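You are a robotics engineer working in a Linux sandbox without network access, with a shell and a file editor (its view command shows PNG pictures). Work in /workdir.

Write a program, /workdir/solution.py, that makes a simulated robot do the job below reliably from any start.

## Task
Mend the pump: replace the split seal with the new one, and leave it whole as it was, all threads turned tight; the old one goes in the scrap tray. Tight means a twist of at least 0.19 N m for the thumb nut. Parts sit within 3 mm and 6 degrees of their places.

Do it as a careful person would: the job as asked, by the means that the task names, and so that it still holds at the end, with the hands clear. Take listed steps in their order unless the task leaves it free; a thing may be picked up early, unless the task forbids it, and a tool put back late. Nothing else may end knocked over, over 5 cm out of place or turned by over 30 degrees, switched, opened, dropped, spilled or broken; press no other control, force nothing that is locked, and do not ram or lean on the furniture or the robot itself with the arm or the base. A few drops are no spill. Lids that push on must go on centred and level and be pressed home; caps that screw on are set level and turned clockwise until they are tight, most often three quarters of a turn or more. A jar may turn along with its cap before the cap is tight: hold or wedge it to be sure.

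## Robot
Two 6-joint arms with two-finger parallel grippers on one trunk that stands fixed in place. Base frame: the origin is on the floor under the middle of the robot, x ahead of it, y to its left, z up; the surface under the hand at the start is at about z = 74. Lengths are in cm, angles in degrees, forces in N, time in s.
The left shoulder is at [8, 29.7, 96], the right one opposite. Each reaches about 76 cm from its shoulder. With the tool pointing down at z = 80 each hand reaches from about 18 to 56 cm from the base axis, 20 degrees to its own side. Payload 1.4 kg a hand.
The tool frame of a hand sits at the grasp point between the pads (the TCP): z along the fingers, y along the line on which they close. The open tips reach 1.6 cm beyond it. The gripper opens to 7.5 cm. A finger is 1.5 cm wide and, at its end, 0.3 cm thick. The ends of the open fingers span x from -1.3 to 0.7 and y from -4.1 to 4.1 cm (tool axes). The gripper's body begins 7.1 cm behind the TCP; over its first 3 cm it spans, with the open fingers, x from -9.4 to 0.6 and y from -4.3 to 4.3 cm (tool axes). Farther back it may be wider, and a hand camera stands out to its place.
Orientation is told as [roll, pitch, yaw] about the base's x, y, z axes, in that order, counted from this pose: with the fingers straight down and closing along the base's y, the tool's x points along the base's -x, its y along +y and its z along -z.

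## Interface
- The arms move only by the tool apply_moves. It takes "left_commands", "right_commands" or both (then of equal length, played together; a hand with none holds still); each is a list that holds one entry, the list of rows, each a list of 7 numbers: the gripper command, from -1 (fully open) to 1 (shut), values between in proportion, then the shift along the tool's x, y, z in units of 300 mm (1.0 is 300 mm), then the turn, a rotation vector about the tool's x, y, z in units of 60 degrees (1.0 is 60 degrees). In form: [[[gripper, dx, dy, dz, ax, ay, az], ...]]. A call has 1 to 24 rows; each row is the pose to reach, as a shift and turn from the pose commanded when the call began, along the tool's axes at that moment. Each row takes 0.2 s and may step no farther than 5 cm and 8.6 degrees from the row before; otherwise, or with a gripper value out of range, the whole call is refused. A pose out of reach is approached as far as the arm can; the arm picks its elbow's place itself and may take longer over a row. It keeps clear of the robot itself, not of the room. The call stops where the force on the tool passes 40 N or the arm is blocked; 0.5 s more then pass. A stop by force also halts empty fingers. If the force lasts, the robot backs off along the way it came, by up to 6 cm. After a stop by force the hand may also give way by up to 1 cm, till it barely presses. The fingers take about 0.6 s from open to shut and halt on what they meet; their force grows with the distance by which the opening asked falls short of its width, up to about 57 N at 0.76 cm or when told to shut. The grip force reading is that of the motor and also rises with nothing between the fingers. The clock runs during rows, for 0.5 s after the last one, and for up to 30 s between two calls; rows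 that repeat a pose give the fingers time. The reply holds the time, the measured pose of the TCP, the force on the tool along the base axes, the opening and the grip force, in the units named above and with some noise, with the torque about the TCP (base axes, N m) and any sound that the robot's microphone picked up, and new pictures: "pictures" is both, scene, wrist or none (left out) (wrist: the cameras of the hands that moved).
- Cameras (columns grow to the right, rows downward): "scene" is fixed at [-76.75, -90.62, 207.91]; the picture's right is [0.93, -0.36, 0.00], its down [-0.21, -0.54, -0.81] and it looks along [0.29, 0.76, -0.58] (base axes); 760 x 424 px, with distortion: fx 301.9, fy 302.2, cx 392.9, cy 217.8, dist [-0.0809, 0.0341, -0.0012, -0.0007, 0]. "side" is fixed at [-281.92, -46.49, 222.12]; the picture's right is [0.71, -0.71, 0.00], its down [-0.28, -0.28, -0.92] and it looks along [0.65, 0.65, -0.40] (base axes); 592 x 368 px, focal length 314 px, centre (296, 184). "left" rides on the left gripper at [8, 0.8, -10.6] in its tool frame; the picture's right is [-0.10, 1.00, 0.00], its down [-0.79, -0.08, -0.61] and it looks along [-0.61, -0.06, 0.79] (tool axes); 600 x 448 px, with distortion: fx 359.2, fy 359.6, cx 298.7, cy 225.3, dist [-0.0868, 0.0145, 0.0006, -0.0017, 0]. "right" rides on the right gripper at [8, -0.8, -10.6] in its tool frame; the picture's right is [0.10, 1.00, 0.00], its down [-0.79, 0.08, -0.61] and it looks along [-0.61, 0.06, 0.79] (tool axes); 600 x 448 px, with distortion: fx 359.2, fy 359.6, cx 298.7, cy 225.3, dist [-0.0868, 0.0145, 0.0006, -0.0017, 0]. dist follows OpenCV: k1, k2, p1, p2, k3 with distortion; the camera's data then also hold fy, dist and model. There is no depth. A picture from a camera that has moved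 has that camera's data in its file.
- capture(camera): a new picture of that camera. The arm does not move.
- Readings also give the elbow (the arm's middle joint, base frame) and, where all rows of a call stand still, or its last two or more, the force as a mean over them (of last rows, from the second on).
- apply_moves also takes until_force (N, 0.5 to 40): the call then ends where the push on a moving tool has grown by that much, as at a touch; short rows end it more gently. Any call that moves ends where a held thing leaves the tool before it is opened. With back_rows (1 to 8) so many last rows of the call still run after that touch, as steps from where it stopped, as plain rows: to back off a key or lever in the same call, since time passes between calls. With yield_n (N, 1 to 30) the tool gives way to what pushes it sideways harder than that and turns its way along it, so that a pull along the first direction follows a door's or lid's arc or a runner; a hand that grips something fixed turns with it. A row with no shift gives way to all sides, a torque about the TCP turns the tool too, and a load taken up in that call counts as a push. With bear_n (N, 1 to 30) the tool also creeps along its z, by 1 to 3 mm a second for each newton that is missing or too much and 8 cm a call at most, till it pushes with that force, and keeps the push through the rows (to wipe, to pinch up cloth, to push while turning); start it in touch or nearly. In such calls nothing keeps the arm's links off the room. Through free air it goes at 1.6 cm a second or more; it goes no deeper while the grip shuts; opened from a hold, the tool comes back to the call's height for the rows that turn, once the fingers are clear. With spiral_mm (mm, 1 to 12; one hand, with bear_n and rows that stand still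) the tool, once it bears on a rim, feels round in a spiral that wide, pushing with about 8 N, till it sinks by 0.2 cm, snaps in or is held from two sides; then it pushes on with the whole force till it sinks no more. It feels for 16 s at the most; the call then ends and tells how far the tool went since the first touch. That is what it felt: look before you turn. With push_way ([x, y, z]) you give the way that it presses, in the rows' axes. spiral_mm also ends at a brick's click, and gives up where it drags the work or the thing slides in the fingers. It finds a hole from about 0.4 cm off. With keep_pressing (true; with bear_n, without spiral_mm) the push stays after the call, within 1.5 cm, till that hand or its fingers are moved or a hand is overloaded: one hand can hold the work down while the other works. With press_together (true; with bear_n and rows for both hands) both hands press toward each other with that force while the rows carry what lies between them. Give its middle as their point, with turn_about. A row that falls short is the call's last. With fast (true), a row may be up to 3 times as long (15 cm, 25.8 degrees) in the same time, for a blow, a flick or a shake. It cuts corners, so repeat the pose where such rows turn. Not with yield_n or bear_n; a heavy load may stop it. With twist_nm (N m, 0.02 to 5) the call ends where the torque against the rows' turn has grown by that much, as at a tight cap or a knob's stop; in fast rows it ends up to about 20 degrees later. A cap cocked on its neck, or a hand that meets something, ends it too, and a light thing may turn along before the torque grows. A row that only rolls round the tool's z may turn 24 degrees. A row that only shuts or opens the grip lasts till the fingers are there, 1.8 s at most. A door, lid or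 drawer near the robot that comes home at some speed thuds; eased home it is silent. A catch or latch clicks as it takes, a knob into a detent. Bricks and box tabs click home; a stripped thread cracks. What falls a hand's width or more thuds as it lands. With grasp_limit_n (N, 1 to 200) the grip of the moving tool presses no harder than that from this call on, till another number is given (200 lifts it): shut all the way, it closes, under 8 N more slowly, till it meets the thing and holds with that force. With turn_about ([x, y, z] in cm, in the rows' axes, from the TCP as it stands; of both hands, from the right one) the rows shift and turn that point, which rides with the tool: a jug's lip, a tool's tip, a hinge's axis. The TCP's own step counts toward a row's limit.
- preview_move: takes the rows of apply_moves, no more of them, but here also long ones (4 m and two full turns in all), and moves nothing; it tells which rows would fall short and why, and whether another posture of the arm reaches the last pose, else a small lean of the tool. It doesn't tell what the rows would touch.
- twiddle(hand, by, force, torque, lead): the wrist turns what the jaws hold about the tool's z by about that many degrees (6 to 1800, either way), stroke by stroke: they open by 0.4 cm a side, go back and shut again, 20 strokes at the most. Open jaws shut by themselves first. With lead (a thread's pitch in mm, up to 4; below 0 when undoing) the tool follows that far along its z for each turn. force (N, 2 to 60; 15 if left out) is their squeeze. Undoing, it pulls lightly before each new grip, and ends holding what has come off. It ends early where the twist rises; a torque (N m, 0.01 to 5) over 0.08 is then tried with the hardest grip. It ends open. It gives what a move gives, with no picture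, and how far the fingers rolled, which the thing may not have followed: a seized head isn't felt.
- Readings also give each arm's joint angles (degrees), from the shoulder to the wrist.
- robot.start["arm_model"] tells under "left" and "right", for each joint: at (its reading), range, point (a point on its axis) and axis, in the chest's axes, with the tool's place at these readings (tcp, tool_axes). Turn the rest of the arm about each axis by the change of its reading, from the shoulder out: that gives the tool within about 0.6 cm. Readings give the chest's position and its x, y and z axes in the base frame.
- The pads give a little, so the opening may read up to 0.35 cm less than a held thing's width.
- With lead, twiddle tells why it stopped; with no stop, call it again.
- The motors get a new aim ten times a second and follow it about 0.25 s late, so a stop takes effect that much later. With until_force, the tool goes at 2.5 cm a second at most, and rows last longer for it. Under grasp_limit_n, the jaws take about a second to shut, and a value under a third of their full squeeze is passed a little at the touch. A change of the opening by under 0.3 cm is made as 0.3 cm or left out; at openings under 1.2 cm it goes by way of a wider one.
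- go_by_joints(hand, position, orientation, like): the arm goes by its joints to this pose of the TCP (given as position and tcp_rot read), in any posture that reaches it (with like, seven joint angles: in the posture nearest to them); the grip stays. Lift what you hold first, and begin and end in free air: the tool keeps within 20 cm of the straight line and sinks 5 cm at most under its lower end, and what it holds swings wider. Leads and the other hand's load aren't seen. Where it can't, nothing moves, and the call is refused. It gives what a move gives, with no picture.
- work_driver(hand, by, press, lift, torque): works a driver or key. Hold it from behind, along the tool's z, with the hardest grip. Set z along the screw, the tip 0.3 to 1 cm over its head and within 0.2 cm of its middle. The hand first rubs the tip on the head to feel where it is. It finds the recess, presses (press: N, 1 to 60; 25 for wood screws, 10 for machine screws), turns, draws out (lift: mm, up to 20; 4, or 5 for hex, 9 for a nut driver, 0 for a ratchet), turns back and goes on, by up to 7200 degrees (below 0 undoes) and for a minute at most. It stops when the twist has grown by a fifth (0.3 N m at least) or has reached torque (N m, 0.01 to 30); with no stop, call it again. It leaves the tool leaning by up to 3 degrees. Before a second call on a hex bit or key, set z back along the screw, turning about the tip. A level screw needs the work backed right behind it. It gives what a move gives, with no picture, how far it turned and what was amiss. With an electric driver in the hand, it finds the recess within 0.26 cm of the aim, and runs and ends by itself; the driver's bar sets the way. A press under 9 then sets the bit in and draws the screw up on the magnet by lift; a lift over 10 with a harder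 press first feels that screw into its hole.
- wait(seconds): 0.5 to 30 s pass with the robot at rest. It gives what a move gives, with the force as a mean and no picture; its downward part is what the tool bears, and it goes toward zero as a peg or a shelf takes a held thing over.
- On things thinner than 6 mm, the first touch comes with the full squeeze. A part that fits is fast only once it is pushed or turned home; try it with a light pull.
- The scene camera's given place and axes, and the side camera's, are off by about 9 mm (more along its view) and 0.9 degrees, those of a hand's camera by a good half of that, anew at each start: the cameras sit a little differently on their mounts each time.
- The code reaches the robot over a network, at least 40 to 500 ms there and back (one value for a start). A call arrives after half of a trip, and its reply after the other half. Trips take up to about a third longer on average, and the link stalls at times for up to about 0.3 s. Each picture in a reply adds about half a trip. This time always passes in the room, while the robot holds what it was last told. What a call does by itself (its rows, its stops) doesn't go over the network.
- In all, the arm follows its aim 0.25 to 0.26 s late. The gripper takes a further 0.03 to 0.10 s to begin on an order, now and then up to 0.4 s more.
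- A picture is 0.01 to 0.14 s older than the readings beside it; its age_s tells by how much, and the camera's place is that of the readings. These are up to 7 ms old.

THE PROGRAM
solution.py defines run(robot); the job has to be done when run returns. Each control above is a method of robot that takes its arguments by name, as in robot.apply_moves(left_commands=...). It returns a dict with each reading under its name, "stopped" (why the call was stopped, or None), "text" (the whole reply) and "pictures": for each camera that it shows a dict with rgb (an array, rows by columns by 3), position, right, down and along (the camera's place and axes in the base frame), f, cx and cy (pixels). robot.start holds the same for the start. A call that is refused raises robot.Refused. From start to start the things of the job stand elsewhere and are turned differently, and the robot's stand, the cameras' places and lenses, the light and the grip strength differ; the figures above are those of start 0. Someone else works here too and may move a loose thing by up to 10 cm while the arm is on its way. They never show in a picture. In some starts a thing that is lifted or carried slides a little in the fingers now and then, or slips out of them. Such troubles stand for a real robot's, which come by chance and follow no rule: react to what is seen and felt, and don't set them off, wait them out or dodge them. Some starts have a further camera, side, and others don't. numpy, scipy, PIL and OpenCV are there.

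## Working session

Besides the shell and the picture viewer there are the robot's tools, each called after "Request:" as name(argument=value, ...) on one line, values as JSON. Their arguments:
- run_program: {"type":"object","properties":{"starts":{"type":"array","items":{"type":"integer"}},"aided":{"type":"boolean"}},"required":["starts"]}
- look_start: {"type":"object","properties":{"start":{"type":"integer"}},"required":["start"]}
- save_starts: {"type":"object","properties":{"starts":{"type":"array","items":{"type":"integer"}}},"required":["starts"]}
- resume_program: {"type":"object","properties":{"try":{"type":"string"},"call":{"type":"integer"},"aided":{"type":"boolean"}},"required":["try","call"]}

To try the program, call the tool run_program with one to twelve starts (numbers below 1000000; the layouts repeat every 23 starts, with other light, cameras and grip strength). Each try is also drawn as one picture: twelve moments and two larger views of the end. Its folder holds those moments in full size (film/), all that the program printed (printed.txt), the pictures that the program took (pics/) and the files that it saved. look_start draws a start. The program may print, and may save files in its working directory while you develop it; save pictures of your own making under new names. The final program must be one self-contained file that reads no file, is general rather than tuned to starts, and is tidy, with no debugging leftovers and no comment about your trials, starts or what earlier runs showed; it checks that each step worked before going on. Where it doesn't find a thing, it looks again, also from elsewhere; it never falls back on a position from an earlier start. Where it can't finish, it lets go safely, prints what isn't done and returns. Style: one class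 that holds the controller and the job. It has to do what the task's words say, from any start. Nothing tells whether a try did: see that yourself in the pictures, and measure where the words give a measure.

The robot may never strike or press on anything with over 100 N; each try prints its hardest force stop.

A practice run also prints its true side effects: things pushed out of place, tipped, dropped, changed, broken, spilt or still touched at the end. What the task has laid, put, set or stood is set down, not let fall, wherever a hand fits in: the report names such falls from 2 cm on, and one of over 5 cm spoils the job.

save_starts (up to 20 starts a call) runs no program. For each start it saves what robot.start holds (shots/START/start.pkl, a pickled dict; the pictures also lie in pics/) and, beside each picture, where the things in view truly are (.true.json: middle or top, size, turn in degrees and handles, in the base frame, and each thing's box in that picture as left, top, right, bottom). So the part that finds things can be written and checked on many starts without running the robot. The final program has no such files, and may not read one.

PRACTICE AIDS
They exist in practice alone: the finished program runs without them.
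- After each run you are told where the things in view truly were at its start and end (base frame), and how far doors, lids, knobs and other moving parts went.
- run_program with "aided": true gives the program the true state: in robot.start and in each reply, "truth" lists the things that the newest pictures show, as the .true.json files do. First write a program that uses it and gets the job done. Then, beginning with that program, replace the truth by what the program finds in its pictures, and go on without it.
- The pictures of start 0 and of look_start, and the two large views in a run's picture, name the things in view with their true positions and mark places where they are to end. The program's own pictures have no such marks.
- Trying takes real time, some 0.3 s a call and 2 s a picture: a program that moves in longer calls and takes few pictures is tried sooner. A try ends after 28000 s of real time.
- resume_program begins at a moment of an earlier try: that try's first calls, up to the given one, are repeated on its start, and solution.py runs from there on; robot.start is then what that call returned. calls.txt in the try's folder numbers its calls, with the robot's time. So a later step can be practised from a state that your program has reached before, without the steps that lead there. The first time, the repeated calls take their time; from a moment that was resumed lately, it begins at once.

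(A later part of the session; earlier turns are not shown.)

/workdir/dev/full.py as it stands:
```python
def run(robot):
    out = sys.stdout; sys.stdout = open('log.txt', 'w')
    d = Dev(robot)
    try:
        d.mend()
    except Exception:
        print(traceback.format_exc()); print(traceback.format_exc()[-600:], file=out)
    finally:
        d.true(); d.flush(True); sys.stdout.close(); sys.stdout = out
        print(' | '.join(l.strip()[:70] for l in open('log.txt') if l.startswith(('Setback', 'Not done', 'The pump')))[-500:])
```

```bash
cd /workdir/dev && wc -l p1_geom.py p2_ctl.py p3_job.py p9_dev.py full.py && cat p1_geom.py
```

```text
  495 p1_geom.py
  488 p2_ctl.py
  576 p3_job.py
   94 p9_dev.py
   10 full.py
 1663 total
"""Replaces the split seal of a dosing pump.

Lengths are in cm and angles in degrees. Poses are 4x4 matrices, and unless said otherwise they are
given in the bench frame: its origin lies on the service board under the pump's axis, z points up, y runs
along the yoke and x away from the robot.
"""
from contextlib import suppress
from itertools import islice
from types import SimpleNamespace as Record

import cv2
import numpy as np
from numpy.linalg import inv, norm
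from scipy.linalg import block_diag
from scipy.spatial.transform import Rotation


# ---------------------------------------------------------------- poses

def frame(position=(0, 0, 0), axes=None):
    pose = np.eye(4)
    pose[:3, 3] = position
    if axes is not None:
        pose[:3, :3] = axes
    return pose


def rot(vector):
    return Rotation.from_rotvec(vector, degrees=True).as_matrix()


def attitude(yaw, tilt, roll=0.0):
    """Tool axes with the fingers raised from straight down by tilt, toward the heading yaw."""
    return Rotation.from_euler('xyz', [roll, -tilt, yaw], degrees=True).as_matrix() @ np.diag([-1.0, 1.0, -1.0])


def carry(pose, points):
    return np.asarray(points) @ pose[:3, :3].T + pose[:3, 3]


def nudged(pose, step):
    """The pose shifted by step[:3] and turned about its own origin by step[3:]."""
    return frame(pose[:3, 3] + step[:3], rot(step[3:]) @ pose[:3, :3])


def gap(to, start):
    """The step that nudges start onto to."""
    turn = Rotation.from_matrix(to[:3, :3] @ start[:3, :3].T).as_rotvec(degrees=True)
    return np.r_[to[:3, 3] - start[:3, 3], turn]


def heading(pose):
    return np.degrees(np.arctan2(-pose[1, 0], -pose[0, 0]))


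def between(start, end, share):
    """A tool pose on the way from start to end; the hand turns by the front, as its wrist requires."""
    turn = np.r_[end[:3, 3] - start[:3, 3], 0, 0, heading(end) - heading(start)]
    rest = gap(nudged(end, -turn), start)
    return nudged(nudged(start, share * rest), share * turn)


def raised(pose, height):
    return frame((0, 0, height)) @ pose


def spread(*sigmas):
    return np.diag(np.square(sigmas).astype(float))


def lever(offset, axes=np.eye(3)):
    """The matrix that makes of a step in given axes about one point the step about a point offset from it."""
    matrix = np.eye(6)
    matrix[:3, 3:] = np.radians(np.cross(np.eye(3), offset)).T
    return matrix @ np.kron(np.eye(2), axes)


def lean(pose):
    return np.degrees(np.arccos(min(pose[2, 2], 1)))


def yaw_of(pose):
    """How far a part that looks the same from both ends is turned."""
    return (np.degrees(np.arctan2(pose[1, 0], pose[0, 0])) + 90) % 180 - 90


def ahead(yaw):
    return rot((0, 0, yaw))[:, 0]


# ---------------------------------------------------------------- arm kinematics

JOINTS = [0, 1, 3, 4, 5, 6]
STIFFNESS = np.array([1.4, 1.4, 1.4, 0.175, 0.175, 0.175])  # N m a degree


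def forward(chain, angles):
    """The tool's pose and its Jacobian (cm and degrees a degree), in the base frame."""
    moved, axes, points = np.eye(4), [], []
    for axis, point, turn in zip(chain.axes, chain.points, Rotation.from_rotvec(
            chain.axes * (angles - chain.at)[:, None], degrees=True).as_matrix()):
        axes.append(moved[:3, :3] @ axis)
        points.append(carry(moved, point))
        moved = moved @ frame(point - turn @ point, turn)
    tool = moved @ chain.tool
    return tool, np.c_[np.radians(np.cross(axes, tool[:3, 3] - points)), axes].T


def dead_band(chain, angles):
    """How far each joint's command has to lead before it moves; the shoulder's grows with the arm's reach."""
    tool, _ = forward(chain, angles)
    reach = norm((carry(tool, (-4, 0, -14)) - chain.points[0])[:2])
    return np.array([0.22, max(0.35, 0.027 * reach - 0.25), 0.58, 0.6, 0.55, 0.4])


def inverse(chain, pose, seed, margin=0.0):
    """The joint angles that come nearest to a pose in the base frame, and the step by which they miss it."""
    def assess(angles):
        tool, jacobian = forward(chain, angles)
        return angles, gap(pose, tool) * weight, jacobian * weight[:, None]

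    low, high = chain.range[:, 0] + margin, chain.range[:, 1] - margin
    weight, damping = np.array([1, 1, 1, 0.1, 0.1, 0.1]), 1e-4
    angles, miss, jacobian = assess(np.clip(seed, low, high))
    for _ in range(40):
        if norm(miss) < 0.002 or damping > 1:
            break
        pull = jacobian.T @ miss
        usable = jacobian * np.where(pull < 0, angles > low, angles < high)
        step = np.linalg.solve(usable.T @ usable + damping * np.eye(6), usable.T @ miss)
        trial = assess(np.clip(angles + step * 20 / max(20, np.abs(step).max()), low, high))
        if norm(trial[1]) < norm(miss) - 1e-4:
            (angles, miss, jacobian), damping = trial, max(damping / 4, 1e-5)
        else:
            damping *= 10
    return angles, miss / weight


# ---------------------------------------------------------------- shapes

def prism(radius, low, high, half=(0, 0), hole=0.0, at=None, rims=(0, 1), bevel=0.0):
    """An upright cylinder or, with half, a box whose corners are rounded; rims lists the ends that show."""
    return Record(radius=radius, ends=(low, high), half=np.array(half, float), hole=hole,
                  at=np.eye(4) if at is None else at, rims=rims, bevel=bevel)


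def segment(start, end):
    """Edge samples along a line. A sample is a row of six: a point and the edge's direction there."""
    start, way = np.array(start, float), np.subtract(end, start)
    count = max(2, round(norm(way) / 0.25))
    return np.c_[start + (np.arange(count)[:, None] + 0.5) / count * way, np.tile(way / norm(way), (count, 1))]


def polyline(points):
    return np.vstack([segment(a, b) for a, b in zip(points, points[1:])])


def contour(radius, height, half=(0, 0)):
    """Edge samples anticlockwise round a circle or a rounded box."""
    count = 4 * max(2, round(radius * 8))
    angle = (np.arange(count) + 0.5) * 2 * np.pi / count
    (hx, hy), cos, sin = half, np.cos(angle), np.sin(angle)
    edges = [np.c_[radius * cos + np.sign(cos) * hx, radius * sin + np.sign(sin) * hy,
                   np.full(count, height), -sin, cos, np.zeros(count)][:count if radius > 0.3 else 0]]
    for side in (-1, 1) if hy else ():
        x, y = side * (hx + radius), side * (hy + radius)
        edges += [segment((x, -side * hy, height), (x, side * hy, height)),
                  segment((side * hx, y, height), (-side * hx, y, height))]
    return np.vstack(edges)


def silhouette(edges, solid, eye, facing):
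    """Moves the samples of a contour to where a bevelled wall stands out; it faces outward (1) or inward (-1)."""
    (low, high), bevel = solid.ends, solid.bevel
    normals, toward = facing * np.c_[edges[:, 4], -edges[:, 3]], eye - edges[:, :3]
    corner = np.digitize(np.degrees(np.arctan2(toward[:, 2], (toward[:, :2] * normals).sum(1))), (45, 90, 135))
    places = edges[:, :2] - normals * np.array([bevel, 0, 0, bevel])[corner, None]
    edges = np.c_[places, np.array([low, low + bevel, high - bevel, high])[corner], edges[:, 3:]]
    return edges[np.isin(corner // 2, solid.rims)]


def outline(solid, eye):
    """The edge samples of a prism seen from eye: its rims and the two sides of its silhouette."""
    eye, (hx, hy), radius, top = carry(inv(solid.at), eye), solid.half, solid.radius, solid.ends[1]
    if solid.bevel:
        edges = [silhouette(contour(radius, top, solid.half), solid, eye, 1),
                 silhouette(contour(solid.hole, top), solid, eye, -1)]
    else:
        edges = [contour(radius, solid.ends[k], solid.half) for k in solid.rims] + [contour(solid.hole, top)]
    eye = eye[:2]
    corners = np.array([(hx, hy), (hx, -hy), (-hx, hy), (-hx, -hy)]) - eye
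    distance = np.maximum(norm(corners, axis=1), radius + 0.01)
    for side in (-1, 1) if solid.ends[1] - solid.ends[0] > 0.2 else ():
        bearing = np.arctan2(corners[:, 1], corners[:, 0]) + side * np.arcsin(radius / distance)
        k = np.argmax(side * np.sin(bearing - np.arctan2(-eye[1], -eye[0])))
        x, y = eye + np.sqrt(distance[k] ** 2 - radius ** 2) * np.array([np.cos(bearing[k]), np.sin(bearing[k])])
        edges.append(segment((x, y, solid.ends[0] + solid.bevel), (x, y, top - solid.bevel)))
    return carry_edges(solid.at, np.vstack(edges))


def carry_edges(pose, edges):
    return np.c_[carry(pose, edges[:, :3]), edges[:, 3:] @ pose[:3, :3].T]


def placed(shape, pose):
    return [Record(**{**vars(solid), 'at': pose @ solid.at}) for solid in shape]


def hidden(points, eye, solid):
    """Which of the points the prism hides from eye."""
    into = inv(solid.at)
    start = carry(into, points)
    ray = carry(into, eye) - start + 1e-9
    half = solid.half + solid.radius * (0.7 if solid.half[1] else 1) - 0.02
    a, b = (np.r_[-half, solid.ends[0] + 0.02] - start) / ray, (np.r_[half, solid.ends[1] - 0.02] - start) / ray
    enter, leave = np.maximum(np.minimum(a, b).max(1), 0), np.minimum(np.maximum(a, b).min(1), 1)

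    def off_axis(share):
        return norm(start[:, :2] + share[:, None] * ray[:, :2], axis=1)

    blocked = (enter < leave) & (np.maximum(off_axis(enter), off_axis(leave)) > solid.hole + solid.bevel + 0.02)
    if solid.half[1]:
        return blocked
    nearest = -(start[:, :2] * ray[:, :2]).sum(1) / (ray[:, :2] ** 2).sum(1)
    return blocked & (off_axis(np.clip(nearest, enter, np.maximum(enter, leave))) < solid.radius - solid.bevel - 0.02)


def seen_edges(shape, eye, others=()):
    edges = np.vstack([outline(solid, eye) for solid in shape])
    for solid in [*shape, *others]:
        edges = edges[~hidden(edges[:, :3], eye, solid)]
    return edges


STUD_Y, STUD_TOP = 4.5, 14.0
BLOCK = [prism(0.1, 0.3, 3.18, (3.46, 5.56)), prism(1.75, 3.2, 5.0, rims=(1,), bevel=0.15),
         prism(0.01, -0.03, 0.0, (1.0, 3.0), at=frame((-3.61, 0, 1.7), rot((0, -90, 0))), rims=(1,))]
for _side in (-1, 1):
    _port = frame((0, 0, 1.75), rot((-90 * _side, 0, 0)))
    BLOCK += [prism(0.39, 3.2, STUD_TOP, at=frame((0, _side * STUD_Y, 0)), bevel=0.13),
              prism(0.58, 5.7, 7.45, at=_port, rims=()), prism(1.22, 7.45, 7.78, at=_port)]
SEAL = [prism(2.6, 0, 1.0, hole=1.8, bevel=0.1)]
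YOKE = [prism(0.8, 0, 1.0, (0.9, 5.1), bevel=0.08), prism(1.15, 0.99, 1.0, rims=(1,)),
        *(prism(0.43, 0.99, 1.0, at=frame((0, y, 0)), rims=(1,)) for y in (-STUD_Y, STUD_Y))]
NUT = [prism(0.9, 0, 0.5, rims=(0,)), prism(1.35, 0.5, 1.6, bevel=0.1), prism(0.41, 1.59, 1.6, rims=(1,))]
TRAY = [prism(0.8, 0, 2.8, (4.2, 4.7))]
BARREL = [prism(2.29, 0, 6.4), prism(2.28, 6.4, 7.4), prism(1.05, 7.4, 8.2, rims=()),  # cylinder, guide bush
          prism(0.6, 8.2, 11.2, rims=(1,), bevel=0.2)]  # the piston's rod


def footprint(shape):
    return np.vstack([carry(solid.at, contour(solid.radius, solid.ends[0], solid.half)[::3, :3]) for solid in shape])


def clearance(points, solid):
    """How near the points come to the prism when they are lowered straight from above."""
    reach = np.abs(solid.at[:3, :3]) @ np.r_[solid.half + solid.radius, np.ptp(solid.ends) / 2]
    middle = carry(solid.at, (0, 0, np.mean(solid.ends)))
    if solid.at[2, 2] > 0.9:
        aside = norm(np.maximum(np.abs(carry(inv(solid.at), points)[:, :2]) - solid.half, 0), axis=1) - solid.radius
    else:
        aside = norm(np.maximum(np.abs(points - middle)[:, :2] - reach[:2], 0), axis=1)
    return np.maximum(aside, points[:, 2] - middle[2] - reach[2]).min()


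# The two edges of a finger that show against the background, in the tool frame with the jaws shut.
FINGER_INNER = np.array([(0.55, 0.02, 1.58), (-0.35, 0.02, 1.58), (-0.95, 0.02, 1.12), (-1.49, 0.03, 0.57),
                         (-2.41, 0.06, -0.55), (-3.35, 0.115, -1.66), (-4.6, 0.2, -3.0)])
FINGER_OUTER = np.array([(0.62, 0.3, 1.42), (0.62, 0.54, 0.11), (0.62, 0.72, -0.92), (0.62, 0.9, -1.47),
                         (0.62, 1.28, -2.38), (0.62, 1.76, -3.53), (0.62, 2.18, -4.51), (0.55, 2.41, -5.04)])
FINGER_ROOT = np.array([(0.45, 2.55, -5.5), (0.5, 2.6, -7.5), (0.5, 0, -8), (-7, 0, -5.5)])


def fingers(points, width):
    return [(points + (0, width / 2, 0)) * (1, side, 1) for side in (-1, 1)]


def hand_points(width):
    """Points on the underside of the fingers, the gripper's body, the wrist and the camera."""
    rim = polyline(np.vstack([FINGER_OUTER[::-1], FINGER_INNER, [(-8.8, 0, -5.3)]]))[::2, :3] * (1, 0, 1)
    thickness = np.interp(rim[:, 2], (-5.3, -2, 0, 1.6), (2.5, 1.1, 0.55, 0.3))
    finger = np.vstack([rim + np.outer(thickness * share, (0, 1, 0)) for share in (0, 0.5, 1)])
    body = [(x, y, -6.3) for x in np.linspace(-9.4, 0.6, 9) for y in np.linspace(-4.3, 4.3, 8)]
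    camera = [(x, y, -10.6 + 0.77 * (x - 8)) for x in np.linspace(6, 10, 5) for y in np.linspace(-3, 3, 6)]
    strut = segment((0.6, 0, -10), (6, 0, -11))[::4, :3]
    return np.vstack([*fingers(finger, width), body, camera, strut, contour(5, -14)[::6, :3] - (4.4, 0, 0)])


# ---------------------------------------------------------------- pictures

# Hue, its tolerance and the least saturation, on OpenCV's scales.
COLOURS = {'orange': (15, 10, 85), 'blue': (109, 10, 160), 'red': (177, 8, 120)}


def picture_pose(picture):
    axes = Rotation.from_matrix(np.c_[picture['right'], picture['down'], picture['along']])
    return frame(picture['position'], axes.as_matrix())


def make_view(picture):
    """A picture with its lens and its colour gradients; free marks the pixels that may be used."""
    smooth = cv2.GaussianBlur(24 * np.sqrt(picture['rgb'].astype(np.float32) + 20), (0, 0), 0.9)
    free = np.zeros(smooth.shape[:2], np.float32)
    free[3:-3, 3:-3] = 1
    return Record(rgb=picture['rgb'], focal=np.array([picture['f'], picture.get('fy', picture['f'])]),
                  centre=np.array([picture['cx'], picture['cy']]), dist=picture.get('dist', np.zeros(5)), free=free,
                  du=cv2.Sobel(smooth, -1, 1, 0) / 8, dv=cv2.Sobel(smooth, -1, 0, 1) / 8)


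def project(view, points):
    """Pixels of points given in the camera's frame."""
    x, y = np.moveaxis(np.clip(points[..., :2] / np.maximum(points[..., 2:], 0.5), -1.4, 1.4), -1, 0)
    k1, k2, p1, p2, k3 = view.dist
    r = x * x + y * y
    gain = 1 + r * (k1 + r * (k2 + r * k3))
    bent = [x * gain + 2 * p1 * x * y + p2 * (r + 2 * x * x), y * gain + p1 * (r + 2 * y * y) + 2 * p2 * x * y]
    return np.stack(bent, -1) * view.focal + view.centre


def sample(image, pixels):
    pixels = pixels.astype(np.float32)
    return cv2.remap(image, pixels[..., 0], pixels[..., 1], cv2.INTER_LINEAR)


def project_edges(view, pose, edges):
    """The pixels of edge samples and the edges' normals there."""
    pixels = project(view, carry(pose, edges[:, :3]))
    along = project(view, carry(pose, edges[:, :3] + 0.01 * edges[:, 3:])) - pixels
    return pixels, along[:, ::-1] * (-1, 1) / (norm(along, axis=1)[:, None] + 1e-9)


def edge_strength(view, pixels, normals):
    """The contrast across each edge (rows) at each of the pixels tried for it (columns)."""
    du, dv = sample(view.du, pixels), sample(view.dv, pixels)
    nu, nv = normals.astype(np.float32).T[:, :, None, None]
    return np.sqrt(np.maximum(((du * nu + dv * nv) ** 2 - 2 * (du * nv - dv * nu) ** 2).mean(-1), 0))


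def match_edges(view, pixels, normals, blur):
    """For each sample the offset along its normal to the edges nearby, its weight, and how well it matches."""
    steps = np.arange(-3 * blur - 1, 3 * blur + 1.01, 0.5)
    strength = edge_strength(view, pixels[:, None] + steps[:, None] * normals[:, None], normals)
    before, here, after = strength[:, :-2], strength[:, 1:-1], strength[:, 2:]
    peak = (here > before) & (here >= after)
    offset = steps[1:-1] + peak * 0.25 * (before - after) / np.minimum(before - 2 * here + after, -1e-6)
    votes = peak * here ** 2 / (here ** 2 + 16) * np.exp(-0.5 * (offset / blur) ** 2)
    total = votes.sum(1)
    weight = np.minimum(total, 1) * total / (total + 0.15)
    return (votes * offset).sum(1) / (total + 1e-9), weight, votes.max(1)


def scan_edges(view, pose, edges, reach):
    """A square of shifts up to reach pixels, and for each how well the shifted edges match the picture."""
    steps = np.arange(-reach, reach + 1, 1.5)
    shifts = np.stack(np.meshgrid(steps, steps), -1).reshape(-1, 2)
    pixels, normals = project_edges(view, pose, edges[::1 + len(edges) // 400])
    strength = edge_strength(view, pixels[:, None] + shifts, normals) ** 2
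    return shifts, cv2.GaussianBlur((strength / (strength + 25)).mean(0).reshape(len(steps), -1), (0, 0), 0.8)


def unmasked(view, pose, edges):
    if not len(edges):
        return edges
    return edges[sample(view.free, project(view, carry(pose, edges[None, :, :3])))[0] > 0.99]


def fit_edges(view, edges_from, place, prior, trust=lambda step: 1.0):
    """Fits a model to a picture.

    place(step) is the model's pose in the camera's frame, for a step of six with the covariance prior, and
    edges_from(eye) gives its edge samples. Returns the step, its covariance and its quality: the share of
    edges found, times trust(step).
    """
    def linearise(step):
        pose = place(step)
        edges = unmasked(view, pose, edges_from(inv(pose)[:3, 3]))
        if len(edges) < 12:
            return edges, None
        pixels = project(view, carry(pose, edges[:, :3]))
        moved = [project(view, carry(place(step + 0.01 * unit), edges[:, :3])) for unit in np.eye(6)]
        return edges, 100 * (np.stack(moved, -1) - pixels[..., None])

    def refine(step):
        for blur in (3.0, 2.0, 1.4, 1.0):
            if blur > 1.2 * reach and blur > 1.5:
                continue
            edges, flow = linearise(step)
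            if flow is None:
                return nothing
            for _ in range(3):
                pixels, normals = project_edges(view, place(step), edges)
                offset, weight, quality = match_edges(view, pixels, normals, blur)
                slope = np.einsum('ij,ijk->ik', normals, flow)
                weight = weight / (blur ** 2 * (1 + len(edges) / 150))
                cov = inv(slope.T @ (slope * weight[:, None]) + stiffness)
                step = step + cov @ (slope.T @ (weight * offset) - stiffness @ step)
        quality = quality.mean() * trust(step)
        merit = quality - 0.15 * (step @ stiffness @ step) / np.sqrt(len(edges))
        return Record(step=step, cov=cov, quality=quality, merit=merit, count=len(edges))

    stiffness, nothing = inv(prior), Record(step=np.zeros(6), cov=prior, quality=0.0, merit=-1.0, count=0)
    edges, flow = linearise(np.zeros(6))
    if flow is None:
        return nothing
    flow = flow.mean(0)
    scatter = flow @ prior @ flow.T + 0.5 * np.eye(2)
    reach = min(np.sqrt(scatter.diagonal().max()), 16)
    shifts, score = scan_edges(view, place(np.zeros(6)), edges, 3 * reach)
    score -= 0.003 * np.einsum('ij,jk,ik->i', shifts, inv(scatter), shifts).reshape(score.shape)
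    peaks = np.flatnonzero(score >= cv2.dilate(score, np.ones((3, 3))))
    starts = shifts[peaks[np.argsort(-score.ravel()[peaks])[:3]]] @ (prior @ flow.T @ inv(scatter)).T
    return max(map(refine, [np.zeros(6), *starts]), key=lambda fit: fit.merit)


def fit_mount(view, mount, width):
    """The camera's true pose in the tool frame, from the fingers that it shows, and the share of edges found."""
    edges = np.vstack([polyline(line) for edge in (FINGER_INNER, FINGER_OUTER) for line in fingers(edge, width)])
    fits = []
    for depth in (0, -0.6, 0.6, -1.2, 1.2):
        guess = mount @ frame((0, 0, depth))
        fit = fit_edges(view, lambda eye: edges, lambda step: inv(nudged(guess, step)), spread(*[0.45] * 6))
        fits.append((nudged(guess, fit.step), fit.quality))
    return max(fits, key=lambda fit: fit[1])


def mask_hand(view, mount, width):
    hand = np.zeros(view.free.shape, np.uint8)
    for finger in fingers(np.vstack([FINGER_INNER[::-1], FINGER_OUTER, FINGER_ROOT]), width):
        cv2.fillPoly(hand, [project(view, carry(inv(mount), finger)).round().astype(np.int32)], 1)
    body = project(view, carry(inv(mount), [(0.7, y, -6.2) for y in (-8, -4, 0, 4, 8)]))
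    cv2.fillPoly(hand, [np.vstack([body, body[::-1] + (0, 999)]).round().astype(np.int32)], 1)
    view.free[cv2.dilate(hand, np.ones((9, 9), np.uint8)) > 0] = 0


def rays(view, pixels):
    """Directions in the camera's frame for pixels."""
    flat = cv2.undistortPoints(np.reshape((pixels - view.centre) / view.focal, (-1, 1, 2)), np.eye(3), view.dist)
    return np.c_[flat[:, 0], np.ones(len(flat))]


def on_level(view, pixels, height):
    """Where the rays through pixels meet a level plane."""
    ways = rays(view, pixels) @ view.pose[:3, :3].T
    return view.pose[:3, 3] + ways * ((height - view.pose[2, 3]) / np.minimum(ways[:, 2:], -0.05))


def colour_mask(view, colour, strictness=1.0):
    hue, saturation, value = cv2.split(cv2.cvtColor(cv2.GaussianBlur(view.rgb, (0, 0), 1), cv2.COLOR_RGB2HSV))
    middle, width, least = COLOURS[colour]
    off = np.abs((hue.astype(int) - middle + 90) % 180 - 90)
    return (off <= width) & (saturation >= strictness * least) & (value > 35)


def blobs(view, colour, least=20):
    """The pixels of each patch of a colour."""
    count, labels = cv2.connectedComponents((colour_mask(view, colour) & (view.free > 0)).astype(np.uint8))
    sizes = np.bincount(labels.ravel(), minlength=count)
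    return [np.argwhere(labels == k)[:, ::-1].astype(float) for k in range(1, count) if sizes[k] >= least]


def colour_share(view, colour, points):
    """The share of the points that show a colour, of those that the hand leaves free."""
    if not len(points):
        return 0.0
    pixels = project(view, carry(inv(view.pose), points))[None]
    free = sample(view.free, pixels) > 0.99
    return (sample(colour_mask(view, colour, 0.75).astype(np.float32), pixels) * free).sum() / max(free.sum(), 1)


def places_by_colour(view, colour, height, yaws):
    """Poses on the board for a thing that has a colour at some height."""
    poses = []
    for patch in sorted(blobs(view, colour), key=len)[-4:]:
        points = on_level(view, patch, height)
        poses += [frame((points.min(0) + points.max(0)) / 2 * (1, 1, 0), rot((0, 0, yaw))) for yaw in yaws]
    return poses


def places_by_edges(view, shape, yaws, others):
    """The few poses on the board, near the camera, at which a shape's edges match best."""
    eye, scored = view.pose[:3, 3], []
    for x, y in np.mgrid[-18:19:3, -36:37:3].reshape(2, -1).T:
        foot = carry(inv(view.pose), (x, y, 0))
        if norm(eye[:2] - (x, y)) > 40 or norm(foot[:2]) > foot[2]:
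            continue
        for yaw in yaws:
            pose = frame((x, y, 0), rot((0, 0, yaw)))
            seen = inv(view.pose) @ pose
            edges = seen_edges(shape, carry(inv(pose), eye), placed(others, inv(pose)))
            free = unmasked(view, seen, edges)
            if len(free) > max(25, 0.6 * len(edges)):
                shifts, score = scan_edges(view, seen, free, 1.6 * view.focal[0] / foot[2])
                pose[:3, 3] = on_level(view, project(view, foot) + shifts[score.argmax()], 0)[0]
                scored.append((score.max(), pose))
    return [pose for _, pose in sorted(scored, key=lambda entry: -entry[0])[:8]]
```

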